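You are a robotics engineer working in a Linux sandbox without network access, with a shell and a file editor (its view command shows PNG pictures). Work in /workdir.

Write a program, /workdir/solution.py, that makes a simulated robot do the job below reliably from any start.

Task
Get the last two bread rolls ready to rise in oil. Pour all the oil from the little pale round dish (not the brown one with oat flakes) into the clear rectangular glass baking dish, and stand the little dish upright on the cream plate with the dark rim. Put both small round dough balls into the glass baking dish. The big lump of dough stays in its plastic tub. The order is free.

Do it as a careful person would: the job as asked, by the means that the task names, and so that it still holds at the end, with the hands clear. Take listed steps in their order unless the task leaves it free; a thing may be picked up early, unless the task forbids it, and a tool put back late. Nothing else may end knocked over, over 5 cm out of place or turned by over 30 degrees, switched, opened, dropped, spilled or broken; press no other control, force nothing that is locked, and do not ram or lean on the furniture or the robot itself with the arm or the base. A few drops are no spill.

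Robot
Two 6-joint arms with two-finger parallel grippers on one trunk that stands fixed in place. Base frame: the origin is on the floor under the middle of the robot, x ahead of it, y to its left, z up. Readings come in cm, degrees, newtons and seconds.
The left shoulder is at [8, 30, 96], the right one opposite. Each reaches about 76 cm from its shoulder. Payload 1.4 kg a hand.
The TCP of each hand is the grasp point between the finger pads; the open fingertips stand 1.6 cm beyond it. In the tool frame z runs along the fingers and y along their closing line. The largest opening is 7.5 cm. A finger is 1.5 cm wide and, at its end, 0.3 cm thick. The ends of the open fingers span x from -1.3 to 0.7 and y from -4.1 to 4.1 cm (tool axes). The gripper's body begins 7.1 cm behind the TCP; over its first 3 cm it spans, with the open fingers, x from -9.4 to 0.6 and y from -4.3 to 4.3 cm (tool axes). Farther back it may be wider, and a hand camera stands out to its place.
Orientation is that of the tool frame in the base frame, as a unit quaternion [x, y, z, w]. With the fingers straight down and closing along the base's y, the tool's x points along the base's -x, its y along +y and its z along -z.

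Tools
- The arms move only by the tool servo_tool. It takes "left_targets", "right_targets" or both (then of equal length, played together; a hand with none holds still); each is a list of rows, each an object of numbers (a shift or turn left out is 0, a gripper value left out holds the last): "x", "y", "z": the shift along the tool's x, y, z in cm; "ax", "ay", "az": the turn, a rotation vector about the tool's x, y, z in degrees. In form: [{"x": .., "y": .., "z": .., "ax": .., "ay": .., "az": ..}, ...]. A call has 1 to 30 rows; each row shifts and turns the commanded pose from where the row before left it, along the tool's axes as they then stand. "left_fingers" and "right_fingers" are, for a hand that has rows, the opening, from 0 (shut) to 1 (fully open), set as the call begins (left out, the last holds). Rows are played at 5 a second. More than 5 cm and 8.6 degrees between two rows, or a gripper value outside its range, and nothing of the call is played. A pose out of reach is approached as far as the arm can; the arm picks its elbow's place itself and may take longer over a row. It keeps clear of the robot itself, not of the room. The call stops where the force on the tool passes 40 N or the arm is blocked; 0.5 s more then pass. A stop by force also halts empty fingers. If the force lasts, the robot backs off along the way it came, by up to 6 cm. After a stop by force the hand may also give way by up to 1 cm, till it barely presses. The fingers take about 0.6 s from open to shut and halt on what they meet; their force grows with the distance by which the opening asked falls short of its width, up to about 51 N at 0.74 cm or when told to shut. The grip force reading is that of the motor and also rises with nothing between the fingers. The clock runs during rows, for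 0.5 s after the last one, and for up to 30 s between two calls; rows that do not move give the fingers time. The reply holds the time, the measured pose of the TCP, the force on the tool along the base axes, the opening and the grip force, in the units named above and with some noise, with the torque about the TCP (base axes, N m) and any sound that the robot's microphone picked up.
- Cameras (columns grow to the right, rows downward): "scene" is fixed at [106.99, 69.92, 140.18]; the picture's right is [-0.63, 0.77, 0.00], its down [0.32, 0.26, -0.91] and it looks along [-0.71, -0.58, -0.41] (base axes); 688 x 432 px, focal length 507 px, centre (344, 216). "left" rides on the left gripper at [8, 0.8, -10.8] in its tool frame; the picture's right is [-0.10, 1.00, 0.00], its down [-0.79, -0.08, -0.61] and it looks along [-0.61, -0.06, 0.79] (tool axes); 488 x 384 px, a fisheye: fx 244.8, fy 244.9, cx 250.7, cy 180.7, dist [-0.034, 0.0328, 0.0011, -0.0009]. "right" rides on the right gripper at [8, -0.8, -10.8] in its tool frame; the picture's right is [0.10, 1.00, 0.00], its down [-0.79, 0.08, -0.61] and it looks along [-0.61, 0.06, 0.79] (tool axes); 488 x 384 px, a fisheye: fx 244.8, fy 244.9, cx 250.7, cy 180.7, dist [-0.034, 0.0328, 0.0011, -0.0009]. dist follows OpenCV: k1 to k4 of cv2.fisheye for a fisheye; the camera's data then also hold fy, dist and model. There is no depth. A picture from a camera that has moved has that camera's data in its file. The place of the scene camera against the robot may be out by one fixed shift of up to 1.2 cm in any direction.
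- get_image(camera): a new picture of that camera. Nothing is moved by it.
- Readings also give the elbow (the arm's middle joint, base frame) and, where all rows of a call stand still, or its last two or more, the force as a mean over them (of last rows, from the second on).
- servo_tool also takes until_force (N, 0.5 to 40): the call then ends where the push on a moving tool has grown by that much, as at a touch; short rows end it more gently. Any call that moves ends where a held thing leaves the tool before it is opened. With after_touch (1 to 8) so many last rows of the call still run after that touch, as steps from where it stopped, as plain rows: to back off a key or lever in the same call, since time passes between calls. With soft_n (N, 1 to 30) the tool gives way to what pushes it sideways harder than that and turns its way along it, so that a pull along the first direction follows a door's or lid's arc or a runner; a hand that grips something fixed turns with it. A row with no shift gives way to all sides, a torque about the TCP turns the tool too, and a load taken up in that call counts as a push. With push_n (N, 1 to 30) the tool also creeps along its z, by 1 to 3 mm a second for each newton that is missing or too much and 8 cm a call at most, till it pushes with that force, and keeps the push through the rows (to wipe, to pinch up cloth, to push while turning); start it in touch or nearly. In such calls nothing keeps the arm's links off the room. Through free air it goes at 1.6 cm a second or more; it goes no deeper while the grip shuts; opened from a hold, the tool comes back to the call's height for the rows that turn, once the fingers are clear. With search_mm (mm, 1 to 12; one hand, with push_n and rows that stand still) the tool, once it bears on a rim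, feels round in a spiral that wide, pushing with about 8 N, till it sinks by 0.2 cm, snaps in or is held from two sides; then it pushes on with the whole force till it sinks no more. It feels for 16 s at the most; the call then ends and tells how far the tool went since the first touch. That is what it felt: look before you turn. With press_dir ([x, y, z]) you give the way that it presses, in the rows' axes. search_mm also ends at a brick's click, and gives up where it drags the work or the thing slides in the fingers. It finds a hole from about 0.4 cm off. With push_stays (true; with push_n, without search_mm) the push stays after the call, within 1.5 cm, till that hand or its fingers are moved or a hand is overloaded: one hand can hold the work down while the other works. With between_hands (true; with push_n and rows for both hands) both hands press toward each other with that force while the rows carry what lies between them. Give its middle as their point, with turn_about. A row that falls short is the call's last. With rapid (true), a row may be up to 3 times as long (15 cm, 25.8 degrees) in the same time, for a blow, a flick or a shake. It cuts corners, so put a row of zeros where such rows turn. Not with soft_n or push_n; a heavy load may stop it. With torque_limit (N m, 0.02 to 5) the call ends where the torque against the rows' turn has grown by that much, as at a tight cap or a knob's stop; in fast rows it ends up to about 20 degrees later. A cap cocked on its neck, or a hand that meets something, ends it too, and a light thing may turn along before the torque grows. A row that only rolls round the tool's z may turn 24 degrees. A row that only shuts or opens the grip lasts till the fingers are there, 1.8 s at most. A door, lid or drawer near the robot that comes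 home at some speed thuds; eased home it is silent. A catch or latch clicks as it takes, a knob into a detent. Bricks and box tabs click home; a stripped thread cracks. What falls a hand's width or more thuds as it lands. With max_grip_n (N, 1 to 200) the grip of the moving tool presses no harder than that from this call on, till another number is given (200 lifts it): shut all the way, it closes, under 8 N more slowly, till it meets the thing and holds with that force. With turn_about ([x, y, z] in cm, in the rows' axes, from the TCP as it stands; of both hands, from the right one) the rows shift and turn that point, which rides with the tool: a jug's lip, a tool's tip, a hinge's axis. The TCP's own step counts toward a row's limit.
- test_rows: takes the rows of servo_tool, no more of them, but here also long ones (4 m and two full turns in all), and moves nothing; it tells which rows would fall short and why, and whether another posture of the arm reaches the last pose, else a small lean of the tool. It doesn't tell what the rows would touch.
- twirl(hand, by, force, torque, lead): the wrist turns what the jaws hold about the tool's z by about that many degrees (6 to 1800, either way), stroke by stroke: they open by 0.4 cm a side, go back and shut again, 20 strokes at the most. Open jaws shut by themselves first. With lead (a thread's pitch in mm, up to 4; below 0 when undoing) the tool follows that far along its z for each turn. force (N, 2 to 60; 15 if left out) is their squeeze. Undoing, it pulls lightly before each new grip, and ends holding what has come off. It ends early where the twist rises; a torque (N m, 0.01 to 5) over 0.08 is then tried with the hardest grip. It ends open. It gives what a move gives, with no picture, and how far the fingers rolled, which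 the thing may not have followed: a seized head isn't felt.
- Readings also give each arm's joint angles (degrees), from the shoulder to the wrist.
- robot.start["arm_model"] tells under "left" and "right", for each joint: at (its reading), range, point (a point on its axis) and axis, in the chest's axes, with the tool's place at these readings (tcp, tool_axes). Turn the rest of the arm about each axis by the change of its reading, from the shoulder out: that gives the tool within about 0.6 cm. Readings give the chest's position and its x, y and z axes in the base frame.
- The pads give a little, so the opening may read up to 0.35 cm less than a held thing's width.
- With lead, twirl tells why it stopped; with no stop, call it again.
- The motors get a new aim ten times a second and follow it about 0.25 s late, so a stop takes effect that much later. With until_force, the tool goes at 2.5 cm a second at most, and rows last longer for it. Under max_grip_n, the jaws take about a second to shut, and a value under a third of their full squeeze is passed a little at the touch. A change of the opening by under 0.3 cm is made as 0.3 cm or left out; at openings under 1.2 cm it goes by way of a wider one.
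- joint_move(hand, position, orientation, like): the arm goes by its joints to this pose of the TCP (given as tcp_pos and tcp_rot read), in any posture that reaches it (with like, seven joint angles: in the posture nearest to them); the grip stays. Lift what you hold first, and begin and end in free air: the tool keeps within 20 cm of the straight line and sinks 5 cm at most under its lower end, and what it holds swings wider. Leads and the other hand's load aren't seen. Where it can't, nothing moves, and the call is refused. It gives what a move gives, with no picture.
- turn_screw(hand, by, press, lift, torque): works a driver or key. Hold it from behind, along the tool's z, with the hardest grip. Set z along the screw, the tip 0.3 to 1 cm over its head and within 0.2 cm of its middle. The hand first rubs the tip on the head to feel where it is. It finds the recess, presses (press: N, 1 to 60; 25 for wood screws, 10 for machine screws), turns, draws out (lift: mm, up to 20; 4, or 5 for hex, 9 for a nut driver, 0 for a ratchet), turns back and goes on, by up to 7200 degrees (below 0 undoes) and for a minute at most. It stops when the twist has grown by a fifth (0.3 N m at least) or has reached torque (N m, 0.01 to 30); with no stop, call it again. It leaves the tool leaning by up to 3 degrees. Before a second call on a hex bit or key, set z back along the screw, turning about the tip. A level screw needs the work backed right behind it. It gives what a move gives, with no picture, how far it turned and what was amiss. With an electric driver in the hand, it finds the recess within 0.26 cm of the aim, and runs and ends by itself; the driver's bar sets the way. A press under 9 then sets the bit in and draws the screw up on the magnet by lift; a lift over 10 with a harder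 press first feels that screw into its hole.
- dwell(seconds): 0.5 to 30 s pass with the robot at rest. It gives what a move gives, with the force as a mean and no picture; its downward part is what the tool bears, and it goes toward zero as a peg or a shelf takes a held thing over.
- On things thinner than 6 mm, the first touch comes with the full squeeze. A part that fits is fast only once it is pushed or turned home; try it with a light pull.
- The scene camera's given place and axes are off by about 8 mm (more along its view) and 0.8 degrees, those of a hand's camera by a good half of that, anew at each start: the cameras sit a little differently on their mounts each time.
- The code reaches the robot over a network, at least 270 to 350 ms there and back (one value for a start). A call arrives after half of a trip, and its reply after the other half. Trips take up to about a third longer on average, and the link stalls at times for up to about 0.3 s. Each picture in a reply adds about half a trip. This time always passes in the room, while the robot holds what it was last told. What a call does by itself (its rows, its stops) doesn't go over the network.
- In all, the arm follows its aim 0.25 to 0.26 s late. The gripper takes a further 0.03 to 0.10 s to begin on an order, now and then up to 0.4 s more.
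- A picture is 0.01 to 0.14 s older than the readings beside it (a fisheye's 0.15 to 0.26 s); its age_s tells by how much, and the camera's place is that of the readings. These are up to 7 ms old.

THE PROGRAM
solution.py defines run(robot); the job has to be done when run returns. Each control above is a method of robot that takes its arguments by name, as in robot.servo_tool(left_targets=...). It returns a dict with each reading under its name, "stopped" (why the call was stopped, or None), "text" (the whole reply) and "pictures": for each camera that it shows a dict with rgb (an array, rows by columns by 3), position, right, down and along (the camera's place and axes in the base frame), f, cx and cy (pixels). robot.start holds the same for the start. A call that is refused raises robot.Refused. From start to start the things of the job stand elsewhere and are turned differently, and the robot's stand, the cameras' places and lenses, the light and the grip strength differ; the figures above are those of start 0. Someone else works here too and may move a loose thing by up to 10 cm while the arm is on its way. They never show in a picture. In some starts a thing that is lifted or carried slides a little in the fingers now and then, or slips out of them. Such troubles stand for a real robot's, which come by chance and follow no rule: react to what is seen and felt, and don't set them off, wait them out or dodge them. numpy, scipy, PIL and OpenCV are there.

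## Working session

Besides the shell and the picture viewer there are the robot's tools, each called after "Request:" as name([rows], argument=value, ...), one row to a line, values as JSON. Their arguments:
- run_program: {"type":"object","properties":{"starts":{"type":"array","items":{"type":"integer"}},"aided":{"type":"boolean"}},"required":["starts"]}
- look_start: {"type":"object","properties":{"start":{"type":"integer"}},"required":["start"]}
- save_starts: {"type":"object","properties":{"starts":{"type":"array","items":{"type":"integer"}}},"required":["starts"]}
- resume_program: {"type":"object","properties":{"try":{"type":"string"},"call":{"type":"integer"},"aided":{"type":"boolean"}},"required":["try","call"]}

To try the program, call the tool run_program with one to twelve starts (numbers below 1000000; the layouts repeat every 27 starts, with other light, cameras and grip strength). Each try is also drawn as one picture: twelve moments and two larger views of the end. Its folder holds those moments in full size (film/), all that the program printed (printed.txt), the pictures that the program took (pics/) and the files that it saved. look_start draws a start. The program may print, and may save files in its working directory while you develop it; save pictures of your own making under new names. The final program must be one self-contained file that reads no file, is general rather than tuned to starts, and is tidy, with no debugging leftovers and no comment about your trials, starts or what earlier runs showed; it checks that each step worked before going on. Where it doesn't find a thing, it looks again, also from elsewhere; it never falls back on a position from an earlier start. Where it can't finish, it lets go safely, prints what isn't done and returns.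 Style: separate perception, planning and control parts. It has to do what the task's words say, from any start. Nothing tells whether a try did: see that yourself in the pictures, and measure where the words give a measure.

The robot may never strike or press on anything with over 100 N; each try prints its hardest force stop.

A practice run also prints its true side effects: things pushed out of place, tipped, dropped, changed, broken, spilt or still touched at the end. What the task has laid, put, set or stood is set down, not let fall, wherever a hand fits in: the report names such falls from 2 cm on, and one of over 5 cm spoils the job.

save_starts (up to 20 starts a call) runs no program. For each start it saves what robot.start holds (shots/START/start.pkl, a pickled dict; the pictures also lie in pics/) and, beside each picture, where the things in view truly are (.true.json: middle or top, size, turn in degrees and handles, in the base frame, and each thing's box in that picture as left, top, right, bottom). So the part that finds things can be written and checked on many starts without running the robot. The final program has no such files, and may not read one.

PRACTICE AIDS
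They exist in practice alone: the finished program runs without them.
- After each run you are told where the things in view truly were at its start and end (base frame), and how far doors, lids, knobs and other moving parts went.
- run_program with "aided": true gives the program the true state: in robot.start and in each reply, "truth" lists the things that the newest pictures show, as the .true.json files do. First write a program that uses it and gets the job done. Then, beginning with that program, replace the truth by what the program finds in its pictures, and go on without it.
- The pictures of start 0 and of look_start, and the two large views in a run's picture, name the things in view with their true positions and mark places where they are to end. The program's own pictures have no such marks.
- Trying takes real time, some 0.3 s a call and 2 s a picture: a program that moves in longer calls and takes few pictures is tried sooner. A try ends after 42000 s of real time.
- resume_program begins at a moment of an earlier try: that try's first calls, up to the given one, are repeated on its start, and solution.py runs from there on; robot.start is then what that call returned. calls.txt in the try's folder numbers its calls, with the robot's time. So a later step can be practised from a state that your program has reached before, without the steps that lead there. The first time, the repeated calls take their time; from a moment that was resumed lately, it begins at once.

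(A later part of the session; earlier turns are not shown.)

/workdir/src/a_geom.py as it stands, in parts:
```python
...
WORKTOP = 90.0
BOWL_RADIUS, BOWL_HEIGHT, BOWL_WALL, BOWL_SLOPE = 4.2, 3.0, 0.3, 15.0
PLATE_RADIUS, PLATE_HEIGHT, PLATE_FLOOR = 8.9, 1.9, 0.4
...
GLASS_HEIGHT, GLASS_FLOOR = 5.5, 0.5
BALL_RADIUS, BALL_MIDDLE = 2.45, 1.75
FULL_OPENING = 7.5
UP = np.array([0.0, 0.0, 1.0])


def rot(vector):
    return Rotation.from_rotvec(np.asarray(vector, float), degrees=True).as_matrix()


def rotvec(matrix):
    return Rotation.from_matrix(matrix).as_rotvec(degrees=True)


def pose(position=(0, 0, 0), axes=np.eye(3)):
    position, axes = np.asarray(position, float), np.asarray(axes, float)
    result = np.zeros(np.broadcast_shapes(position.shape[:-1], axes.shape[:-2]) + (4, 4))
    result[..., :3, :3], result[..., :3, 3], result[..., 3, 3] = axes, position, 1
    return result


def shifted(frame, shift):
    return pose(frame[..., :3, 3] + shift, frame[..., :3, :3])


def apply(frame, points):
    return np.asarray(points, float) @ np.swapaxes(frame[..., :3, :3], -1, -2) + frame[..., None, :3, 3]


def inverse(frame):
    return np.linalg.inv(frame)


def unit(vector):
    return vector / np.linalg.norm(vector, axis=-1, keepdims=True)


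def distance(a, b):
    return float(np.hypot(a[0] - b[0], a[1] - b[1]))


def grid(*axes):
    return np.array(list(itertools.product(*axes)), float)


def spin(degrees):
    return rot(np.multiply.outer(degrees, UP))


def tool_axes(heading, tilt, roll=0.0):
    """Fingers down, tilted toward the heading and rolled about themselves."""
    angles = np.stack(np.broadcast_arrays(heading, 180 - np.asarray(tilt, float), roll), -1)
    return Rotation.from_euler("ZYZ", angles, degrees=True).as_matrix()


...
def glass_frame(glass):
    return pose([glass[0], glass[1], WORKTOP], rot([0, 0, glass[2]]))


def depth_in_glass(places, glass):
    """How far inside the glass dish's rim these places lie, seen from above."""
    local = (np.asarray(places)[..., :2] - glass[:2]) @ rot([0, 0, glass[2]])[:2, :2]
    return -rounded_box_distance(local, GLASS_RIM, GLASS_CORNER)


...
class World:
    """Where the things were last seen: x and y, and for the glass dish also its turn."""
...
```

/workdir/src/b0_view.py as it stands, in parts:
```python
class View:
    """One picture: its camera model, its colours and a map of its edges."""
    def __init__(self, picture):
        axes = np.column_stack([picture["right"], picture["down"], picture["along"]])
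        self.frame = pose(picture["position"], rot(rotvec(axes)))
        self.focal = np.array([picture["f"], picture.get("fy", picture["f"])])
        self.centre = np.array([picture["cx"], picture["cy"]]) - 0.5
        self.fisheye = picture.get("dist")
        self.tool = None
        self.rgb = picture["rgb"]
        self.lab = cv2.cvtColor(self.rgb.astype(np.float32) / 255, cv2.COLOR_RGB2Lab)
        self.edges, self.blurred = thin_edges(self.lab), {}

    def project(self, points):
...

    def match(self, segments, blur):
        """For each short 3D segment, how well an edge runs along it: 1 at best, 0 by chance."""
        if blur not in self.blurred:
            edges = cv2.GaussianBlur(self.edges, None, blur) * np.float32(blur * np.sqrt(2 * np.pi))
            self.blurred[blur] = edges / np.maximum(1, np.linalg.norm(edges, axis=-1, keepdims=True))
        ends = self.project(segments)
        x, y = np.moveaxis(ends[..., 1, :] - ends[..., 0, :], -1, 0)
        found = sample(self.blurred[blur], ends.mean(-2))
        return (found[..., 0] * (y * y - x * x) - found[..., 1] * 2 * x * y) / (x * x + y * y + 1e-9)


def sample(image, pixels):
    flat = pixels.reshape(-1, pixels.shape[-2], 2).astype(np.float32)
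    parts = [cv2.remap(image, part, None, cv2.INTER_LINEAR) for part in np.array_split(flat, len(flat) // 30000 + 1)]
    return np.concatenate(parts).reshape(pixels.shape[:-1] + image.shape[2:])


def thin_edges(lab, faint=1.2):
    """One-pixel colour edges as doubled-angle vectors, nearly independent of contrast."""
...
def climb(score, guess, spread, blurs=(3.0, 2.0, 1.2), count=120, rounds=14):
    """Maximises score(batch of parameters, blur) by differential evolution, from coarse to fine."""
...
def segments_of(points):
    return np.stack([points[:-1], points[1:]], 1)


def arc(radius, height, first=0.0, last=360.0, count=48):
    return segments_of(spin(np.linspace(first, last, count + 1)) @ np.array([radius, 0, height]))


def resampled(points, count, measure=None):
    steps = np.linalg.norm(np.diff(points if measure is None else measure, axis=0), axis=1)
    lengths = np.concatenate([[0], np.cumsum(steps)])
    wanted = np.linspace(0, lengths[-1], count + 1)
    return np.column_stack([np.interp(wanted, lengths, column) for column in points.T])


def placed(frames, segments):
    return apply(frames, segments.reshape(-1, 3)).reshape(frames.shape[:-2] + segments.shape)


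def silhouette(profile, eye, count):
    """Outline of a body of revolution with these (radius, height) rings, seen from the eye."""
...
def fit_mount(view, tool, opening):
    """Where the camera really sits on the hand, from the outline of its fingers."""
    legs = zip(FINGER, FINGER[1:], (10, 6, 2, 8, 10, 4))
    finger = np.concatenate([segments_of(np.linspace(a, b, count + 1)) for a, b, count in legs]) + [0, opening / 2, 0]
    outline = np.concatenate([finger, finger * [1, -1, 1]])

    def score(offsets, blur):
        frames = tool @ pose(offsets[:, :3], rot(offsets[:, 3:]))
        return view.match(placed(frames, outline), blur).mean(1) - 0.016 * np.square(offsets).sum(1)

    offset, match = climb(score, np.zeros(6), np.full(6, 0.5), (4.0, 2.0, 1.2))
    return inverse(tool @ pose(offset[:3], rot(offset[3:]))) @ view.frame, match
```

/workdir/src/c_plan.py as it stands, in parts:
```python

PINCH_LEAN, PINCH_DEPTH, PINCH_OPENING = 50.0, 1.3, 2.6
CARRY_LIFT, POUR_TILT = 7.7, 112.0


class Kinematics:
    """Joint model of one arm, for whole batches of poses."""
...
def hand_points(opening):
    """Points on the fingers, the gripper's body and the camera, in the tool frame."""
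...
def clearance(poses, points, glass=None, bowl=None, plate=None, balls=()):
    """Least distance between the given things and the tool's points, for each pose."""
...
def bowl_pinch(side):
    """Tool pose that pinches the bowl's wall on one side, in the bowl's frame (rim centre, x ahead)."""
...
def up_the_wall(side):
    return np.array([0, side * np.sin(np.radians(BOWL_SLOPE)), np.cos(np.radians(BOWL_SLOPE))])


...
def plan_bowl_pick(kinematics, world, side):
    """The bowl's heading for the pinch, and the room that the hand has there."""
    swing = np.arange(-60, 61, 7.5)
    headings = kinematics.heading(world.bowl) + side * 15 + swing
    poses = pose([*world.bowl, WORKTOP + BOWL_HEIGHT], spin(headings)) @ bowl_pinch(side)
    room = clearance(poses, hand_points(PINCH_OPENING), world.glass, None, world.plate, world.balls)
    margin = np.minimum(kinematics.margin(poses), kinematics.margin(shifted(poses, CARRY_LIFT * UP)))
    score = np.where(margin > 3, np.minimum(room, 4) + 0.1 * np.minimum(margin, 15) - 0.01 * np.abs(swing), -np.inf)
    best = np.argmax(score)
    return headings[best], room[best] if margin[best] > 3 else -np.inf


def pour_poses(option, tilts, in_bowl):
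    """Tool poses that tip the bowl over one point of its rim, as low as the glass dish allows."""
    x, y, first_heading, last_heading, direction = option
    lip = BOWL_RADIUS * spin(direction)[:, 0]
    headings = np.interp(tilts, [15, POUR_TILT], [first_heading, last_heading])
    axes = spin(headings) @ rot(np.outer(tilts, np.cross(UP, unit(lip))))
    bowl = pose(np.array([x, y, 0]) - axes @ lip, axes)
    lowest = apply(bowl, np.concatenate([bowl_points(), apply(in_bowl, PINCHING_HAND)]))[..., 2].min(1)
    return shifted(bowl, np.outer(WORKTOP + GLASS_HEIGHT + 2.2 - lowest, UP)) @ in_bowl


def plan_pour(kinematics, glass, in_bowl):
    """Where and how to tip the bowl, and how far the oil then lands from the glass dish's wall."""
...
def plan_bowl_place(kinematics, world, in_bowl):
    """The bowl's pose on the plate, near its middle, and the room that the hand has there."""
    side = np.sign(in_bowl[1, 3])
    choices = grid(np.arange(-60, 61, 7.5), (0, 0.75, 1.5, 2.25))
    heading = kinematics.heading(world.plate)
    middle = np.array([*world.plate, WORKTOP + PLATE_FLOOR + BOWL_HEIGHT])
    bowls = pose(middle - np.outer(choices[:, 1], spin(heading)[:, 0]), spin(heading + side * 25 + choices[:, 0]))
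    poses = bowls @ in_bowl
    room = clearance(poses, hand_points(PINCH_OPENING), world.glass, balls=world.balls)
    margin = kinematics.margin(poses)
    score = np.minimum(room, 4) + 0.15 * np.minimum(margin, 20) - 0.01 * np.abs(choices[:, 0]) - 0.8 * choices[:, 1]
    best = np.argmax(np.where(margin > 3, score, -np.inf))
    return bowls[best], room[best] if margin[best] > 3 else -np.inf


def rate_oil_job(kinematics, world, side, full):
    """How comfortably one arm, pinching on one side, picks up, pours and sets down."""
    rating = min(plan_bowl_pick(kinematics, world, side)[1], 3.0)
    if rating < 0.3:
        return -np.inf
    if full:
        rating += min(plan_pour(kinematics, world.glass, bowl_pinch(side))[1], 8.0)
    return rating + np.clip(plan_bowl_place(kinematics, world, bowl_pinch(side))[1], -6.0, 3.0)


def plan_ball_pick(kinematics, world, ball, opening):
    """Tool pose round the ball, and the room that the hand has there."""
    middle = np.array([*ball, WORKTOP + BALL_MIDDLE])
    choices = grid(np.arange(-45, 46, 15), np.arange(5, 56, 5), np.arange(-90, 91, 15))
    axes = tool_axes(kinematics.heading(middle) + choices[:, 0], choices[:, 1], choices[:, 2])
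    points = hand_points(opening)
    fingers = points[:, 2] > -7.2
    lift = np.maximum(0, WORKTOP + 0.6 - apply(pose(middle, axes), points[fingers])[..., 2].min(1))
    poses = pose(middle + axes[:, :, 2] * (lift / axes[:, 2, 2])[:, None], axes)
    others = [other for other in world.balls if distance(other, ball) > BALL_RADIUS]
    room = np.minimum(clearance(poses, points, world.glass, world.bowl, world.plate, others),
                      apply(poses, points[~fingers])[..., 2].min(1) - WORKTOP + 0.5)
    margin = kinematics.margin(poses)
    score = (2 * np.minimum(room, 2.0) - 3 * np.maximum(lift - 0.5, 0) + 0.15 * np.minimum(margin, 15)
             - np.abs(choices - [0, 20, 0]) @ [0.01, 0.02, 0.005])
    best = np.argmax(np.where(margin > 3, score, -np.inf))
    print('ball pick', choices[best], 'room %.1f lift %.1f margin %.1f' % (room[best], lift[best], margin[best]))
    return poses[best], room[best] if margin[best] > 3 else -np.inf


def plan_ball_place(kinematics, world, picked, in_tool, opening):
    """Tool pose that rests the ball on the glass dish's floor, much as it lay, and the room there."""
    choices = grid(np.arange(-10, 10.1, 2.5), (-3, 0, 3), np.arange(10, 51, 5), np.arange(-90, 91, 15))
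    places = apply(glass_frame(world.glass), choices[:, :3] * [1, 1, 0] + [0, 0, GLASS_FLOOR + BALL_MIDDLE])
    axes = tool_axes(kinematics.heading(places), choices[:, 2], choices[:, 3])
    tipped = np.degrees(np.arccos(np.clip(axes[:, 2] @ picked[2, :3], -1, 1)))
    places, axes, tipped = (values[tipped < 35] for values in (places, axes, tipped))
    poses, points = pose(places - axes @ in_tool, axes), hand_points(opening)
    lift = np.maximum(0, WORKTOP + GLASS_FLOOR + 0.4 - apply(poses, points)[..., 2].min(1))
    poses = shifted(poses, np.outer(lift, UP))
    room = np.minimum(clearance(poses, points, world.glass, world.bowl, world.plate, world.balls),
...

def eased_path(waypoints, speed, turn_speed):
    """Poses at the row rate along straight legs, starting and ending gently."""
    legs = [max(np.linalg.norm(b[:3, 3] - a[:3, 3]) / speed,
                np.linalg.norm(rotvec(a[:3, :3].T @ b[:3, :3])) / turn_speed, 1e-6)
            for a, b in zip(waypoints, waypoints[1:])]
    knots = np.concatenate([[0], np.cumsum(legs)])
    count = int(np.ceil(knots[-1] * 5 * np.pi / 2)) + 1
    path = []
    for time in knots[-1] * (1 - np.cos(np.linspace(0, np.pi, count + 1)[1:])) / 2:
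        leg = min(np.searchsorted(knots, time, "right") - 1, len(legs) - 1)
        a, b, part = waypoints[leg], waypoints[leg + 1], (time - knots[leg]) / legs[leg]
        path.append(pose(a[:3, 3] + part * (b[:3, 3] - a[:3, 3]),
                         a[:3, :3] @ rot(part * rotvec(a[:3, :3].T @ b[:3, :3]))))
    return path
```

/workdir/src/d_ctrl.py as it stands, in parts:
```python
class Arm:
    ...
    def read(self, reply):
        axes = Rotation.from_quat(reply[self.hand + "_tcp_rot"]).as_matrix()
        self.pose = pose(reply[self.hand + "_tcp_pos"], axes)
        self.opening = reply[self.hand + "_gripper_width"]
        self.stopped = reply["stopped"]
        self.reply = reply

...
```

```bash
cd /workdir; mkdir -p old; cp -r src old/src1; python - <<'E'
import re
def sub(path,a,b,n=1):
    s=open(path).read(); assert a in s,(path,a); open(path,'w').write(s.replace(a,b) if n==0 else s.replace(a,b,n))
# geometry
sub('src/a_geom.py','UP = np.array([0.0, 0.0, 1.0])\n','''UP = np.array([0.0, 0.0, 1.0])
HANDS = ("left", "right")
WORK_AREA = ((26.0, -40.0), (82.0, 64.0))
''')
sub('src/a_geom.py','def grid(','''def around(place, reach):
    return np.asarray(place[:2]) - reach, np.asarray(place[:2]) + reach


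def tool_pose(readings, hand):
    return pose(readings[hand + "_tcp_pos"], Rotation.from_quat(readings[hand + "_tcp_rot"]).as_matrix())


def grid(''')
# view
sub('src/b0_view.py','''        self.edges, self.blurred = thin_edges(self.lab), {}
''','''        self.white = np.median(self.lab[self.lab[..., 0] >= np.percentile(self.lab[..., 0], 70)], 0)
        self.edges, self.blurred = thin_edges(self.lab), {}
''')
s=open('src/b0_view.py').read()
a=s.index('    def match(self'); b=s.index('def sample(')
s=s[:a]+'''    def eye_in(self, frame):
        return (inverse(frame) @ self.frame)[:3, 3]

    def match(self, segments, blur):
        """How well edges run along each set of short 3D segments: 1 at best, 0 by chance."""
        if blur not in self.blurred:
            edges = cv2.GaussianBlur(self.edges, None, blur) * np.float32(blur * np.sqrt(2 * np.pi))
            edges /= np.maximum(1, np.linalg.norm(edges, axis=-1, keepdims=True))
            self.blurred[blur] = np.dstack([edges, np.ones_like(edges[..., 0])])
        ends = self.project(segments)
        x, y = np.moveaxis(ends[..., 1, :] - ends[..., 0, :], -1, 0)
        cosine, sine, in_view = np.moveaxis(sample(self.blurred[blur], ends.mean(-2)), -1, 0)
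        along = (cosine * (y * y - x * x) - sine * 2 * x * y) / (x * x + y * y + 1e-9)
        return along.mean(-1) / (0.4 + 0.6 * in_view.mean(-1))

    def colours(self, points):
        """Lightness (1 is white), chroma and hue at these points, freed of the picture's colour cast."""
        lab = sample(self.lab, self.project(points))
        lightness = lab[:, 0] / self.white[0]
        a, b = np.median(lab[:, 1:] - np.outer(lightness, self.white[1:]), 0)
        return lightness, np.hypot(a, b), np.degrees(np.arctan2(b, a))


'''+s[b:]
s=s.replace('blur).mean(1) - 0.016','blur) - 0.016')
s=s.replace('''    offset, match = climb(score, np.zeros(6), np.full(6, 0.5), (4.0, 2.0, 1.2))
    return inverse(tool @ pose(offset[:3], rot(offset[3:]))) @ view.frame, match''','''    offset, _ = climb(score, np.zeros(6), np.full(6, 0.5), (4.0, 2.0, 1.2))
    return inverse(tool @ pose(offset[:3], rot(offset[3:]))) @ view.frame''')
open('src/b0_view.py','w').write(s)
E
cat > src/b1_find.py <<'E'


BOWL_PROFILE = np.array([[BOWL_RADIUS, 0], [4.0, -1], [3.35, -2], [2.72, -2.6], [2.2, -BOWL_HEIGHT]])
BALL_PROFILE = np.array([[BALL_RADIUS * np.cos(a), BALL_MIDDLE * np.sin(a)] for a in np.linspace(-1.4, 1.4, 15)])


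def mirrored(quarter, count):
    segments = segments_of(resampled(np.pad(quarter, ((0, 0), (0, 1))), count))
    return np.concatenate([segments * [x, y, 1] for x in (-1, 1) for y in (-1, 1)])


def glass_outline(eye=None):
    rim = np.array([[16.1, 0], [16.1, 7.3], [15.6, 9.1], [14.3, 10.4], [12.5, 10.9], [0, 10.9]])
    flange = np.array([[19.7, 0], [19.5, 4], [18.6, 7.5], [17.2, 10], [15.2, 11.4], [12.5, 11.8], [0, 11.8]])
    return np.concatenate([mirrored(rim, 12), mirrored(flange, 14)])


def bowl_outline(eye):
    toward = np.degrees(np.arctan2(eye[1], eye[0]))
    near_lip = arc(BOWL_RADIUS - BOWL_WALL, 0, toward - 70, toward + 70, 20)
    return np.concatenate([silhouette(BOWL_PROFILE, eye, 56), near_lip])


def plate_outline(eye=None):
    return np.concatenate([arc(8.15, 0), arc(PLATE_RADIUS, 0, count=24)])


def ball_outline(eye):
    return silhouette(BALL_PROFILE, eye, 40)


def inner_colours(view, frame, profile):
    edge = silhouette(profile, view.eye_in(frame), 40)[:, 0]
    inner = np.concatenate([edge.mean(0) + part * (edge - edge.mean(0)) for part in (0.3, 0.55, 0.8)])
    return view.colours(apply(frame, inner))


def is_pale(view, frame):
    lightness, chroma, _ = inner_colours(view, frame, BOWL_PROFILE)
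    return np.median(lightness) > 0.3 and chroma < 9


def has_dark_rim(view, frame):
    well, chroma, _ = view.colours(apply(frame, arc(7.0, -0.5)[:, 0]))
    rim = view.colours(apply(frame, arc(8.5, 0)[:, 0]))[0]
    return np.median((well - rim)[well > 0]) > 0.2 and chroma < 9


def is_dough(view, frame):
    """Dough-coloured and shaded like a ball, unlike the flat smears in the glass dish."""
    lightness, chroma, hue = inner_colours(view, frame, BALL_PROFILE)
    middle, bright = np.percentile(lightness, [50, 95])
    return middle > 0.45 and bright > 1.08 * middle and chroma > 9 and 60 < hue < 86


@dataclass(frozen=True, eq=False)
class Shape:
    """What a thing looks like, and how far its turn and size may be from a first guess."""
    name: str
    height: float
    outline: object
    rough: np.ndarray
    step: float
    coloured: object = lambda view, frame: True
    turn: float = 0.0
    size: float = 0.0


GLASS = Shape("glass dish", GLASS_HEIGHT - 0.2, glass_outline, glass_outline()[::2], 1.5, turn=4.0)
BOWL = Shape("oil dish", BOWL_HEIGHT, bowl_outline, arc(BOWL_RADIUS - 0.1, 0, count=24), 0.5, is_pale)
PLATE = Shape("plate", PLATE_HEIGHT - 0.1, plate_outline, arc(8.4, 0, count=32), 0.7, has_dark_rim)
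BALL = Shape("dough ball", BALL_MIDDLE, ball_outline, arc(BALL_RADIUS, 0, count=16) * [0.88, 1, 1], 0.5, is_dough,
             size=0.04)
GOOD_MATCH = 0.48


@dataclass
class Sighting:
    """A thing's place (x, y, turn), and the map from the room to the looking arm's readings."""
    place: np.ndarray
    to_readings: np.ndarray
    frame: np.ndarray
    match: float


def candidates(view, shape, area, count):
    """The best few places for the shape on a grid over the area."""
    (x0, y0), (x1, y1) = area
    places = grid(np.arange(x0, x1, shape.step), np.arange(y0, y1, shape.step), [WORKTOP + shape.height])
    pixels = view.project(places)
    places = places[np.all((pixels > 0) & (pixels < view.rgb.shape[1::-1]), 1)]
    if len(places) == 0:
        return []
    turns = np.arange(-90, 90, 7.5) if shape.turn else [0.0]
    ranges = np.linalg.norm(view.frame[:3, 3] - places, axis=1)
    toward = unit(view.frame[:3, 3] - places)
    across = unit(np.cross(UP, toward))
    facing = np.stack([np.cross(across, toward), across, toward], -1)
    blur = float(np.clip(np.round(0.7 * shape.step * view.focal[0] / np.median(ranges)), 2, 4))
    scores = np.array([view.match(placed(pose(places, facing if shape is BALL else spin(turn)), shape.rough), blur)
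                       for turn in turns])
    best_turn, scores, found = np.take(turns, scores.argmax(0)), scores.max(0), []
    while len(found) < count and scores.max() > 0.2:
        best = np.argmax(scores)
        found.append(np.array([*places[best, :2], best_turn[best]]))
        scores[np.linalg.norm(places - places[best], axis=1) < 3.0] = 0
    return found


def refine(view, shape, guess):
    """Fits the shape near the guess, together with the error in a hand's height and tilt."""
    slack = np.array([shape.size, 0.6, 3.0, 3.0]) * [1, *[view.tool is not None] * 3]
    pivot = view.frame[:3, 3] if view.tool is None else view.tool[:3, 3]

    def errors(values):
        return pose(pivot + np.outer(values[:, 4], UP), rot(np.pad(values[:, 5:], ((0, 0), (0, 1))))) @ pose(-pivot)

    def frames(values):
        middles = np.column_stack([values[:, :2], np.full(len(values), WORKTOP + shape.height)])
        return errors(values) @ pose(middles, spin(values[:, 2]) * (1 + values[:, 3, None, None]))

    def score(values, blur):
        doubt = 0.004 * np.square(values[:, 3:] / (slack + 1e-6)).sum(1)
        return view.match(placed(frames(values), outline), blur) - doubt

    values, spread = np.array([*guess, 0, 0, 0, 0]), np.array([0.8, 0.8, shape.turn, *slack])
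    for blurs in ((3.0, 2.0), (1.2,)):
        outline = shape.outline(view.eye_in(frames(values[None])[0]))
        values, match = climb(score, values, spread, blurs, 40 if view.tool is None else 80)
        spread = spread / 4
    return Sighting(values[:3], errors(values[None])[0], frames(values[None])[0], match)


def detect(view, shape, area, count=4):
    """All things of this shape and colour in the area, the clearest first."""
    found = []
    sightings = [refine(view, shape, guess) for guess in candidates(view, shape, area, count)]
    for sighting in sorted(sightings, key=lambda sighting: -sighting.match):
        new = all(distance(sighting.place, other.place) > 4 for other in found)
        if new and sighting.match > GOOD_MATCH and shape.coloured(view, sighting.frame):
            found.append(sighting)
    note('detect', shape.name, 'scene' if view.tool is None else 'hand', [('%.2f%s' % (s.match, '*' if any(s is f for f in found) else '' if shape.coloured(view, s.frame) else 'c'), s.place.round(1).tolist()) for s in sorted(sightings, key=lambda s: -s.match)[:4]], *([found[0].to_readings[:2, 2] * 57.3, found[0].frame[:3, 3]] if found and view.tool is not None else []))  # DEBUG
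    return found


def fit_bowl_in_hand(view, in_tool, tilt_slack=6.0):
    """The bowl's pose in the tool frame, searched round the given one, and how well it matches."""
    def frames(values):
        turned = rot(values[:, 3:5] @ in_tool[:3, :2].T) @ in_tool[:3, :3]
        return view.tool @ pose(in_tool[:3, 3] + values[:, :3], turned)

    def score(values, blur):
        return view.match(placed(frames(values), outline), blur) - 0.003 * np.square(values / slack).sum(1)

    slack, fits = np.array([0.6, 0.6, 0.6, tilt_slack, tilt_slack]), []
    for pitch in (-1.6, 0.0, 1.6):
        values = np.array([0, 0, 0, 0, pitch * tilt_slack])
        for blurs, spread in (((3.0, 2.0), slack), ((1.2,), slack / 4)):
            outline = bowl_outline(view.eye_in(frames(values[None])[0]))
            values, match = climb(score, values, spread, blurs, 60)
        fits.append((match, values))
    match, values = max(fits, key=lambda fit: fit[0])
    note('bowl in hand %.2f' % match, values)  # DEBUG
    return inverse(view.tool) @ frames(values[None])[0], match


class Eyes:
    """Takes the pictures and keeps the corrections to the cameras' given places."""

    def __init__(self, robot):
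        self.robot, self.mounts = robot, {}
        self.anchors, self.scene_error = [], pose()
        for hand in HANDS:
            view, tool = View(robot.start["pictures"][hand]), tool_pose(robot.start, hand)
            self.mounts[hand] = inverse(tool) @ view.frame, fit_mount(view, tool, robot.start[hand + "_gripper_width"])

    def look(self, camera):
        view = View(self.robot.get_image(camera=camera)["pictures"][camera])
        if camera == "scene":
            view.frame = view.frame @ self.scene_error
        else:
            given, true = self.mounts[camera]
            view.tool = view.frame @ inverse(given)
            view.frame = view.tool @ true
        return view

    def anchor(self, shape, place, doubt):
        """Corrects the scene camera by a thing whose place a hand has just measured to within doubt cm."""
        view = self.look("scene")
        found = detect(view, shape, around(place, 7), 2)
        if not found:
            return
        seen = min(found, key=lambda sighting: distance(sighting.place, place)).frame[:3, 3]
        doubt_px = doubt * view.focal[0] / np.linalg.norm(seen - view.frame[:3, 3])
        self.anchors.append(([*place[:2], WORKTOP + shape.height], view.project(seen), [doubt_px]))
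        points, pixels, doubts = map(np.array, zip(*self.anchors))
        given = view.frame @ inverse(self.scene_error)

        def misfit(error):
            moved = apply(view.frame @ inverse(given @ pose(error[:3], rot(error[3:]))), points)
            return np.append(error / [0.8, 0.8, 1.2, 0.8, 0.8, 0.8], (view.project(moved) - pixels) / doubts)

        error = optimize.least_squares(misfit, np.zeros(6), loss="soft_l1").x
        self.scene_error = pose(error[:3], rot(error[3:]))
        note('scene error', error)  # DEBUG
E
```

```text
(no output)
```

```bash
cd /workdir; python - <<'E'
s=open('src/c_plan.py').read()
s=s.replace('''PINCH_LEAN, PINCH_DEPTH, PINCH_OPENING = 50.0, 1.3, 2.6
CARRY_LIFT, POUR_TILT = 7.7, 112.0
''','''PINCH_LEAN, PINCH_DEPTH, PINCH_OPENING = 45.0, 1.4, 2.6
CARRY_LIFT, POUR_TILT = 8.3, 112.0
BALL_OPENING, RELEASE_OPENING = 6.8, 6.0
''')
a=s.index('def rate_oil_job'); b=s.index('def eased_path')
s=s[:a]+'''def rate_oil_job(kinematics, world, side, full):
    """How comfortably one arm, pinching on one side, does what is left; -inf if not even the next step."""
    pick = plan_bowl_pick(kinematics, world, side)[1]
    place = plan_bowl_place(kinematics, world, bowl_pinch(side))[1]
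    if pick < LEAST_ROOM or (place < LEAST_ROOM and not full):
        return -np.inf
    pour = plan_pour(kinematics, world.glass, bowl_pinch(side))[1] if full else 0.0
    return min(pick, 3.0) + min(pour, 8.0) + np.clip(place, -6.0, 3.0)


def plan_ball_pick(kinematics, world, ball):
    """Tool pose round the ball with the fingertips on the worktop, and the room that the hand has there."""
    middle = np.array([*ball[:2], WORKTOP + BALL_MIDDLE])
    choices = grid(np.arange(-45, 46, 15), np.arange(5, 56, 5), np.arange(-90, 91, 15))
    axes = tool_axes(kinematics.heading(middle) + choices[:, 0], choices[:, 1], choices[:, 2])
    points = hand_points(BALL_OPENING)
    fingers = points[:, 2] > -7.2
    poses = pose(middle + 0.2 * axes[:, :, 0], axes)
    lift = WORKTOP - apply(poses, points[fingers])[..., 2].min(1)
    poses = shifted(poses, np.outer(lift, UP))
    others = [other for other in world.balls if distance(other, ball) > BALL_RADIUS]
    room = np.minimum(clearance(poses, points, world.glass, world.bowl, world.plate, others),
                      apply(poses, points[~fingers])[..., 2].min(1) - WORKTOP + 0.5)
    margin = kinematics.margin(poses)
    score = (2 * np.minimum(room, 2.0) - 4 * np.maximum(lift, 0) + 0.15 * np.minimum(margin, 15)
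             - np.abs(choices - [0, 20, 0]) @ [0.01, 0.02, 0.005])
    best = np.argmax(np.where(margin > 3, score, -np.inf))
    note('ball pick', choices[best], 'room %.1f lift %.1f margin %.1f' % (room[best], lift[best], margin[best]))  # DEBUG
    return poses[best], room[best] if margin[best] > 3 else -np.inf


def plan_ball_place(kinematics, world, picked, in_tool):
    """Tool pose that rests the ball on the glass dish's floor, much as it lay, and the room there."""
    choices = grid(np.arange(-10, 10.1, 2.5), (-3, 0, 3), np.arange(10, 51, 5), np.arange(-90, 91, 15))
    places = apply(glass_frame(world.glass), choices[:, :3] * [1, 1, 0] + [0, 0, GLASS_FLOOR + BALL_MIDDLE])
    axes = tool_axes(kinematics.heading(places), choices[:, 2], choices[:, 3])
    tipped = np.degrees(np.arccos(np.clip(axes[:, 2] @ picked[2, :3], -1, 1)))
    places, axes, tipped = (values[tipped < 35] for values in (places, axes, tipped))
    poses, points = pose(places - axes @ in_tool, axes), hand_points(RELEASE_OPENING)
    lift = np.maximum(0, WORKTOP + GLASS_FLOOR - apply(poses, points)[..., 2].min(1))
    poses = shifted(poses, np.outer(lift, UP))
    room = np.minimum(clearance(poses, points, world.glass, world.bowl, world.plate, world.balls),
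                      depth_in_glass(places, world.glass) - 2 - BALL_RADIUS)
    for other in world.balls:
        room = np.minimum(room, np.linalg.norm(places[:, :2] - other[:2], axis=1) - 2 * BALL_RADIUS)
    margin = kinematics.margin(poses)
    score = 2 * np.minimum(room, 3.0) - 3 * lift + 0.15 * np.minimum(margin, 15) - 0.04 * tipped
    if not any(depth_in_glass(other, world.glass) > 0 for other in world.balls):
        score += 0.15 * np.minimum(np.linalg.norm(places[:, :2] - world.glass[:2], axis=1), 5.0)
    best = np.argmax(np.where(margin > 3, score, -np.inf))
    note('ball place', places[best], 'room %.1f lift %.1f margin %.1f tipped %.0f' % (room[best], lift[best], margin[best], tipped[best]))  # DEBUG
    return poses[best], room[best] if margin[best] > 3 else -np.inf


def viewpoint(kinematics, target, back=9.0, height=19.0):
    """Tool pose from which the hand's camera looks down on the target, past the fingertips."""
    heading = kinematics.heading(target)
    reach = np.clip(distance(target, kinematics.base) - back, 24.0, 48.0)
    position = np.array([*kinematics.base, WORKTOP + height]) + reach * spin(heading)[:, 0]
    return pose(position, tool_axes(heading, 18))


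def within_reach(kinematics, path):
    """The path, with each pose tilted outward about the TCP as little as is needed to reach it."""
    path = np.array(path)
    for index in np.flatnonzero(kinematics.margin(path) < 2):
        goal = path[index]
        axis = -spin(kinematics.heading(goal[:3, 3]))[:, 1]
        options = pose(goal[:3, 3], rot(np.outer(np.arange(0, 61, 1.5), axis)) @ goal[:3, :3])
        path[index] = options[np.argmax(np.minimum(kinematics.margin(options), 2))]
    return list(path)


def between(a, b, part):
    turn = rot(part * rotvec(a[:3, :3].T @ b[:3, :3]))
    return pose(a[:3, 3] + part * (b[:3, 3] - a[:3, 3]), a[:3, :3] @ turn)


def gap(a, b):
    """The distance and the angle between two poses."""
    return np.array([np.linalg.norm(b[:3, 3] - a[:3, 3]), np.linalg.norm(rotvec(a[:3, :3].T @ b[:3, :3]))])


def eased_path(waypoints, speed, turn_speed):
    """Poses at the row rate along straight legs, starting and ending gently."""
    legs = [max(*gap(a, b) / (speed, turn_speed), 1e-6) for a, b in zip(waypoints, waypoints[1:])]
    knots = np.concatenate([[0], np.cumsum(legs)])
    count = int(np.ceil(knots[-1] * 5 * np.pi / 2)) + 1
    path = []
    for time in knots[-1] * (1 - np.cos(np.linspace(0, np.pi, count + 1)[1:])) / 2:
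        leg = min(np.searchsorted(knots, time, "right") - 1, len(legs) - 1)
        path.append(between(waypoints[leg], waypoints[leg + 1], (time - knots[leg]) / legs[leg]))
    return path
'''
s=s.replace('BALL_OPENING, RELEASE_OPENING = 6.8, 6.0\n','BALL_OPENING, RELEASE_OPENING = 6.8, 6.0\nLEAST_ROOM = 0.2\n')
s=s.replace('WORKTOP + GLASS_HEIGHT + 2.2 - lowest','WORKTOP + GLASS_HEIGHT + 2.8 - lowest')
s=s.replace('pose([*world.bowl, WORKTOP','pose([*world.bowl[:2], WORKTOP').replace('np.array([*world.plate, WORKTOP','np.array([*world.plate[:2], WORKTOP')
open('src/c_plan.py','w').write(s)
E
cat > src/d_ctrl.py <<'E'


class Mishap(Exception):
    """A step did not go as planned; it may work when tried afresh."""


class Arm:
    """Moves one hand through poses in the base frame and keeps its readings."""
    SAFE_HEIGHT = WORKTOP + GLASS_HEIGHT + 4.5

    def __init__(self, robot, hand):
        self.robot, self.hand = robot, hand
        self.side = 1 if hand == "left" else -1
        self.kinematics = Kinematics(robot.start, hand)
        self.rest = pose([28, self.side * 46, 112], tool_axes(self.side * 5, 20))
        self.read(robot.start)
        self.aim = self.pose

    def read(self, readings):
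        self.pose = tool_pose(readings, self.hand)
        self.opening = readings[self.hand + "_gripper_width"]

    def rows(self, path):
        """The servo rows for this path, with overlong steps split up."""
        rows, last = [], self.aim
        for goal in path:
            for left in range(int(max(gap(last, goal) / (4.8, 8.4))) + 1, 0, -1):
                step = inverse(last) @ between(last, goal, 1 / left)
                values = map(float, [*step[:3, 3], *rotvec(step[:3, :3])])
                rows.append(dict(zip(("x", "y", "z", "ax", "ay", "az"), values)))
                last = last @ step
        return rows

    def play(self, path, opening=None, **options):
        """Follows the path; only a touch that was asked for may cut it short."""
        rows = self.rows(path)
        if opening is not None:
            options[self.hand + "_fingers"] = float(opening / FULL_OPENING)
        for first in range(0, len(rows), 30):
            reply = self.robot.servo_tool(**{self.hand + "_targets": rows[first:first + 30]}, **options)
            self.read(reply)
            if reply["stopped"]:
                break
        note('  %s t=%.1f aim %s lag %s %s open %.2f F %s %s' % (self.hand, reply['time_s'], path[-1][:3, 3], self.pose[:3, 3] - path[-1][:3, 3], rotvec(self.pose[:3, :3] @ path[-1][:3, :3].T).round(1), self.opening, reply[self.hand + '_wrist_force'], reply['stopped'] or ''), *[l for l in reply['text'].split('\n') if 'reach' in l or 'sound' in l or 'hear' in l])  # DEBUG
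        arrived = not reply["stopped"] and all(gap(path[-1], self.pose) < (3.5, 8.0))
        self.aim = path[-1] if arrived else self.pose
        if not arrived and "until_force" not in options:
            raise Mishap(reply["stopped"] or f"the {self.hand} hand fell short of its goal")

    def move(self, *waypoints, speed=16.0, turn_speed=36.0, **options):
        self.play(within_reach(self.kinematics, eased_path([self.aim, *waypoints], speed, turn_speed)), **options)

    def travel(self, goal, **options):
        """Goes to the goal above everything that stands on the worktop."""
        lifted = [shifted(end, max(0, self.SAFE_HEIGHT - end[2, 3]) * UP) for end in (self.aim, goal)]
        self.move(*lifted, goal, **options)

    def park(self):
        if gap(self.pose, self.rest)[0] > 3:
            self.travel(self.rest)

    def ahead_of(self, goal):
        """The aim that takes the hand to the goal while the joints lag as they do now."""
        return pose(goal[:3, 3] + self.aim[:3, 3] - self.pose[:3, 3],
                    goal[:3, :3] @ self.pose[:3, :3].T @ self.aim[:3, :3])

    def settle(self, goal, tolerance=0.25, tries=3, speed=5.0):
        """Brings the readings to the goal in spite of the joints' sag and friction."""
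        for _ in range(tries):
            if any(gap(goal, self.pose) > (tolerance, 2.0)):
                self.move(self.ahead_of(goal), speed=speed, turn_speed=12.0)

    def grip(self, opening, force=200.0, rows=3):
        self.play([self.aim] * rows, opening, max_grip_n=force)

    def wait(self, seconds):
        self.read(self.robot.dwell(seconds=seconds))
E
cat > src/e_job.py <<'E'


LOOKOUTS = [(42, -10), (46, 42), (48, 16), (64, -12), (64, 42), (66, 14), (46, -30), (52, 56)]
DOUGH_FORCE, DOUGH_NARROWEST = 1.0, 3.3


@dataclass
class Hold:
    """A thing in the fingers: who holds it, how, and where it was picked up."""
    arm: Arm
    shape: Shape
    origin: np.ndarray
    in_tool: np.ndarray
    height_error: float
    tilt_error: np.ndarray = None

    @property
    def in_bowl(self):
        """The tool's read pose in the frame of the bowl, when that is truly level."""
        return inverse(self.in_tool @ self.tilt_error)


class Job:
    """The steps of the job, each of which checks its own result."""

    def __init__(self, robot):
        self.arms = [Arm(robot, hand) for hand in HANDS]
        self.eyes, self.world, self.hold = Eyes(robot), World(), None
        self.poured, self.bowl_on_plate, self.balls_in_glass = False, False, 0

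    # Finding things

    def use(self, arm):
        for other in self.arms:
            if other is not arm:
                other.park()
        return arm

    def look_down_on(self, target, **stand_off):
        arm = self.use(min(self.arms, key=lambda arm: distance(arm.kinematics.base, target)))
        arm.travel(viewpoint(arm.kinematics, target, **stand_off), opening=FULL_OPENING, max_grip_n=200.0)
        return self.eyes.look(arm.hand)

    def search(self, shape, wanted=lambda place: True):
        """Looks closely wherever the scene camera suspects the thing, then all over the worktop."""
        hints = [seen.place for seen in detect(self.eyes.look("scene"), shape, WORK_AREA, 6) if wanted(seen.place)]
        for target in sorted(hints[:2], key=lambda place: place[0] * (shape is BALL)) + LOOKOUTS:
            view = self.look_down_on(target)
            found = [seen for seen in detect(view, shape, around(target, 16), 5) if wanted(seen.place)]
            if found:
                seen = min(found, key=lambda seen: 0.01 * distance(seen.place, target) - seen.match * (shape is not BALL))
                self.eyes.anchor(shape, seen.place, 0.03 * np.linalg.norm(view.eye_in(seen.frame)))
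                return seen.place
        raise Mishap(f"no {shape.name} was found")

    def spot(self, arm, shape, place):
        """Sees the thing again from close by, where it was or up to a hand's length from there."""
        view = self.eyes.look(arm.hand)
        found = detect(view, shape, around(place, 4), 2) or detect(view, shape, around(place, 13))
        if not found:
            raise Mishap(f"the {shape.name} is not where it was")
        return min(found, key=lambda seen: distance(seen.place, place)), view

    def glance(self):
        """Follows the glass dish and the plate with the scene camera; tells whether either has moved."""
        view, world, moved = self.eyes.look("scene"), self.world, False
        for name, shape in (("glass", GLASS), ("plate", PLATE)):
            old = getattr(world, name)
            found = detect(view, shape, WORK_AREA if old is None else around(old, 14), 3)
            if found and (old is None or shape is GLASS or distance(old, found[0].place) > 3):
                moved |= old is None or distance(old, found[0].place) > 1.5 or abs(old[2] - found[0].place[2]) > 6
                setattr(world, name, found[0].place)
            elif not found and shape is GLASS and self.hold is None:
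                world.glass = self.search_glass()
        return moved

    def search_glass(self):
        for target in ((54, 20), (54, 6), (54, 34)):
            found = detect(self.look_down_on(target, back=20.0, height=27.0), GLASS, around(target, 16))
            if found:
                return found[0].place
        raise Mishap("the glass dish was not found")

    # The oil

    def do_oil(self):
        if self.hold is None:
            self.world.plate = self.search(PLATE)
            self.world.bowl = self.search(BOWL)
            self.glance()
            if self.poured and self.check_bowl():
                return
            self.pick_bowl()
        if not self.poured:
            self.pour()
        self.stand_bowl_on_plate()
        self.world.bowl = self.world.plate
        if not self.check_bowl():
            raise Mishap("the oil dish does not stand on the plate")

    def choose_pinch(self):
        ratings = {(arm, side): rate_oil_job(arm.kinematics, self.world, side, not self.poured) + 0.1 * (side == arm.side)
                   for arm in self.arms for side in (-1, 1)}
        note('ratings', {(arm.hand, side): round(float(value), 1) for (arm, side), value in ratings.items()})  # DEBUG
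        best = max(ratings, key=ratings.get)
        if ratings[best] == -np.inf:
            raise Mishap("no hand can get at the oil dish")
        return best

    def pick_bowl(self):
        world = self.world
        for _ in range(4):
            arm, side = self.choose_pinch()
            level, pinch = spin(plan_bowl_pick(arm.kinematics, world, side)[0]), bowl_pinch(side)
            wall, planned = level @ up_the_wall(side), world.bowl
            hover = shifted(pose([*planned[:2], WORKTOP + BOWL_HEIGHT], level) @ pinch, 6.0 * wall)
            self.use(arm).travel(hover, opening=PINCH_OPENING, max_grip_n=200.0)
            seen, _ = self.spot(arm, BOWL, planned)
            world.bowl = seen.place
            self.eyes.anchor(BOWL, seen.place, 0.5)
            if not self.glance() and distance(planned, world.bowl) < 2:
                break
        else:
            raise Mishap("the oil dish does not stay where it is")
        bowl = seen.to_readings @ pose([*world.bowl[:2], WORKTOP + BOWL_HEIGHT], level)
        for height in (3.0, 0.0):
            arm.settle(shifted(bowl @ pinch, height * wall))
            view = self.eyes.look(arm.hand)
            in_tool, match = fit_bowl_in_hand(view, inverse(view.tool) @ bowl, 1.0)
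            if match < 0.4 or gap(bowl, view.tool @ in_tool)[0] > 1.6:
                raise Mishap("the oil dish has moved")
            bowl[:3, 3] = (view.tool @ in_tool)[:3, 3]
        arm.settle(bowl @ pinch, tries=2)
        arm.grip(0.0, rows=4)
        self.hold = Hold(arm, BOWL, arm.pose, inverse(arm.pose) @ bowl, bowl[2, 3] - WORKTOP - BOWL_HEIGHT,
                         pose(axes=bowl[:3, :3].T @ level))
        for lift in (2.0, CARRY_LIFT):
            self.watch_bowl()
            arm.settle(pose(bowl[:3, 3] + lift * UP, level) @ self.hold.in_bowl, 0.8, 2)
        self.watch_bowl()

    def watch_bowl(self, view=None):
        """Measures how the bowl now sits in the fingers; tells whether it has slid."""
        hold = self.hold
        in_tool, match = fit_bowl_in_hand(view or self.eyes.look(hold.arm.hand), hold.in_tool)
        if hold.arm.opening < 0.25:
            raise Mishap("the oil dish is not in the fingers")
        slid = match > 0.4 and any(gap(in_tool, hold.in_tool) > (0.5, 3.0))
        if slid:
            hold.in_tool = in_tool
        return slid

    def pour(self):
        hold, arm = self.hold, self.hold.arm
        self.glance()
        for _ in range(5):
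            option, room = plan_pour(arm.kinematics, self.world.glass, hold.in_bowl)
            note('pour', option, room)  # DEBUG
            if room < 3:
                self.put_back()
                raise Mishap(f"the {arm.hand} hand cannot reach the glass dish")
            path = shifted(pour_poses(option, np.linspace(0, POUR_TILT, 57), hold.in_bowl), hold.height_error * UP)
            arm.move(path[0], speed=10.0, turn_speed=25.0)
            if not self.watch_bowl() | self.glance():
                break
        else:
            raise Mishap("the oil dish or the glass dish keeps shifting")
        arm.play(list(path[1:]))
        arm.wait(3.0)
        self.watch_bowl()
        tipped = (arm.pose @ hold.in_tool)[2, 2] < np.cos(np.radians(POUR_TILT - 17))
        self.poured = tipped
        arm.play([*path[-3::-3], path[0]])
        if not tipped:
            raise Mishap("the oil dish was not tipped far enough")

    def stand_bowl_on_plate(self):
        hold, arm, world = self.hold, self.hold.arm, self.world
        self.watch_bowl()
        self.glance()
        for _ in range(5):
            planned = world.plate
            bowl, room = plan_bowl_place(arm.kinematics, world, hold.in_bowl)
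            if room < LEAST_ROOM:
                self.put_back()
                raise Mishap(f"the {arm.hand} hand cannot reach the plate")
            goal = shifted(bowl @ hold.in_bowl, hold.height_error * UP)
            arm.travel(shifted(goal, CARRY_LIFT * UP))
            if self.glance():
                continue
            arm.move(shifted(goal, 4.0 * UP), speed=8.0)
            seen, view = self.spot(arm, PLATE, planned)
            world.plate = seen.place
            if not self.watch_bowl(view) and distance(planned, world.plate) < 2.5:
                break
        else:
            raise Mishap("the plate does not stay where it is")
        goal = seen.to_readings @ shifted(bowl, [*(world.plate - planned)[:2], 0]) @ inverse(hold.in_tool)
        arm.settle(shifted(goal, -0.2 * UP), 0.35, 3, 3.0)
        self.release()

    def check_bowl(self):
        """Whether the bowl is seen to stand upright on the floor of the plate."""
        for back in (11.0, 4.0):
            view = self.look_down_on(self.world.plate, back=back)
            plates, bowls = (detect(view, shape, around(self.world.plate, 13), 3) for shape in (PLATE, BOWL))
            if plates and bowls and bowls[0].match > 0.55:
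                self.world.plate, self.world.bowl = plates[0].place, bowls[0].place
                self.bowl_on_plate = distance(plates[0].frame[:, 3], bowls[0].frame[:, 3]) < 4.0
                return self.bowl_on_plate
        return False

    # The dough

    def do_balls(self):
        while self.balls_in_glass < 2:
            if self.hold is None:
                self.glance()
                self.pick_ball(self.search(BALL, self.outside_glass))
            self.lay_ball_in_glass()

    def outside_glass(self, place):
        return depth_in_glass(place, self.world.glass) < -1.0

    def note_balls(self, view, area):
        self.world.balls = [ball for ball in self.world.balls if not self.outside_glass(ball)]
        self.world.balls += [seen.place for seen in detect(view, BALL, area) if self.outside_glass(seen.place)]

    def pick_ball(self, ball):
        world = self.world
        for _ in range(4):
            plans = {arm: plan_ball_pick(arm.kinematics, world, ball) for arm in self.arms}
            arm = max(self.arms, key=lambda arm: min(plans[arm][1], 2.0) - 0.05 * distance(arm.kinematics.base, ball))
            (goal, room), planned = plans[arm], ball
            if room < -0.5:
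                raise Mishap("no hand can get at the dough ball")
            self.use(arm).travel(shifted(goal, 8.5 * UP), opening=BALL_OPENING, max_grip_n=200.0)
            seen, view = self.spot(arm, BALL, planned)
            ball = seen.place
            self.note_balls(view, around(ball, 16))
            self.eyes.anchor(BALL, ball, 0.7)
            if not self.glance() and distance(planned, ball) < 2.5:
                break
        else:
            raise Mishap("the dough ball does not stay where it is")
        goal = plan_ball_pick(arm.kinematics, world, ball)[0]
        in_tool = inverse(goal) @ pose([*ball[:2], WORKTOP + BALL_MIDDLE])
        goal = shifted(goal, seen.frame[:3, 3] - [*ball[:2], WORKTOP + BALL_MIDDLE])
        arm.settle(shifted(goal, 4.5 * UP), 0.4, 2, 10.0)
        near, _ = self.spot(arm, BALL, ball)
        if distance(near.place, ball) > 2.5:
            raise Mishap("the dough ball has moved")
        goal = shifted(goal, near.frame[:3, 3] - seen.frame[:3, 3])
        arm.settle(shifted(goal, 1.5 * UP), 0.4, 2)
        arm.move(arm.ahead_of(shifted(goal, -1.0 * UP)), speed=2.0, until_force=5.0)
        self.eyes.look(arm.hand)  # DEBUG
        arm.grip(DOUGH_NARROWEST, DOUGH_FORCE)
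        self.eyes.look(arm.hand)  # DEBUG
        width = arm.opening
        self.hold = Hold(arm, BALL, arm.pose, in_tool, arm.pose[2, 3] - goal[2, 3] + near.frame[2, 3] - WORKTOP - BALL_MIDDLE)
        world.balls = [other for other in world.balls if distance(other, ball) > 4]
        arm.settle(shifted(self.hold.origin, 2.0 * UP), 0.8, 2, 3.0)
        self.eyes.look(arm.hand)  # DEBUG
        if arm.opening < max(width - 0.3, DOUGH_NARROWEST + 0.1):
            self.put_back()
            raise Mishap("the dough ball does not sit well in the fingers")

    def lay_ball_in_glass(self):
        hold, arm, world = self.hold, self.hold.arm, self.world
        for _ in range(4):
            goal, room = plan_ball_place(arm.kinematics, world, hold.origin, hold.in_tool[:3, 3])
            if room < LEAST_ROOM:
                self.put_back()
                raise Mishap(f"the {arm.hand} hand finds no room in the glass dish")
            goal = shifted(goal, hold.height_error * UP)
            arm.travel(shifted(goal, 7.5 * UP), speed=12.0)
            if not self.glance():
                break
        else:
            raise Mishap("the glass dish does not stay where it is")
        if not self.holding():
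            raise Mishap("the dough ball has slipped out")
        arm.settle(shifted(goal, 0.3 * UP), 0.5, 2, 7.0)
        self.release()
        seen, _ = self.spot(arm, BALL, (goal @ hold.in_tool)[:, 3])
        if self.outside_glass(seen.place):
            raise Mishap("the dough ball is not in the glass dish")
        world.balls.append(seen.place)
        self.balls_in_glass += 1

    # Letting go and starting afresh

    def holding(self):
        arm = self.hold.arm
        return arm.opening > (0.25 if self.hold.shape is BOWL else DOUGH_NARROWEST + 0.1)

    def release(self):
        hold, arm = self.hold, self.hold.arm
        arm.grip(PINCH_OPENING if hold.shape is BOWL else RELEASE_OPENING, rows=2)
        self.hold = None
        away = arm.pose[:3, :3] @ hold.in_tool[:3, :3] @ up_the_wall(np.sign(hold.in_bowl[1, 3])) if hold.shape is BOWL else UP
        arm.move(shifted(arm.aim, 4.0 * away), shifted(arm.aim, 4.0 * away + 4.5 * UP), speed=8.0)

    def put_back(self):
        arm, origin = self.hold.arm, self.hold.origin
        if distance(arm.pose[:, 3], origin[:, 3]) > 2:
            arm.travel(shifted(origin, 3.0 * UP), speed=10.0)
        arm.settle(origin, 0.4, 3)
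        self.release()

    def recover(self):
        """Forgets a thing that has left the fingers and takes the empty hands out of the way."""
        if self.hold is not None:
            self.hold.arm.wait(1.0)
            if not self.holding():
                self.hold = None
        if self.hold is None:
            for arm in self.arms:
                arm.park()

    def attempt(self, step, tries):
        for _ in range(tries):
            try:
                self.recover()
                return step()
            except (Mishap, self.eyes.robot.Refused) as trouble:
                print(f"{trouble}; looking again")
                note('MISHAP', trouble)  # DEBUG

    def let_go(self):
        if self.hold is not None:
            self.put_back()
        self.recover()

    def left_to_do(self):
        states = {"the oil is not poured into the glass dish": self.poured,
                  "the oil dish does not stand on the plate": self.bowl_on_plate,
                  f"only {self.balls_in_glass} of the 2 dough balls are in the glass dish": self.balls_in_glass >= 2}
        return [text for text, done in states.items() if not done]


def run(robot):
    job = Job(robot)
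    for step, tries in ((job.do_oil, 6), (job.do_balls, 8)):
        job.attempt(step, tries)
        job.attempt(job.let_go, 3)
    for text in job.left_to_do():
        print("Not done:", text)
E
cat > src/z_dev.py <<'E'


import pickle as _pk, sys as _sys, time as _time, traceback as _tb
np.set_printoptions(precision=2, suppress=True, linewidth=250)
_notes = []
def note(*a): _notes.append(' '.join(str(x) for x in a))
class _Rec:
    def __init__(s, r):
        s._r = r; s.start = r.start; s.Refused = r.Refused; s.log = [('start', {}, r.start)]; s.T = None
    def __getattr__(s, n):
        f = getattr(s._r, n)
        def g(*a, **k):
            o = f(*a, **k)
            st = [x.name for x in _tb.extract_stack()[:-1] if x.name not in ('run', '_run', 'attempt', 'look', 'play', 'move', '<module>')][-3:]
            s.log.append((n, dict(k, _a=a, tag='.'.join(st[-2:]), stack=st), o))
            if n == 'get_image':
                t = ['%s %s%s' % (t['name'][:5], t['centre'], ' tilt %s' % t['tilt'] if t.get('tilt') and t['name'] != 'dough ball' else '') for t in o.get('truth') or [] if t['name'] in ('oil dish', 'side plate', 'glass baking dish', 'dough ball')]
                note('PIC #%d' % (len(s.log) - 1), k['camera'], '.'.join(st), '|'.join(sorted(t)))
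            return o
        return g
_run = run
def run(robot):
    robot = _Rec(robot); t0 = _time.process_time()
    try:
        _run(robot)
    except Exception:
        note(_tb.format_exc()); raise
    finally:
        note('cpu %.0f' % (_time.process_time() - t0))
        _pk.dump(robot.log, open('log.pkl', 'wb')); open('dbg.txt', 'w').write('\n'.join(_notes) + '\n')
E
cat > mk.sh <<'E'
#!/bin/bash
cd /workdir
if [ "$1" = final ]; then cat src/a_geom.py src/b0_view.py src/b1_find.py src/c_plan.py src/d_ctrl.py src/e_job.py | grep -v '# DEBUG$' > solution.py
else cat src/a_geom.py src/b0_view.py src/b1_find.py src/c_plan.py src/d_ctrl.py src/e_job.py src/z_dev.py > solution.py; fi
python -c "import solution" && wc -l solution.py
E
chmod +x mk.sh; ./mk.sh
```

```text
1164 solution.py
```

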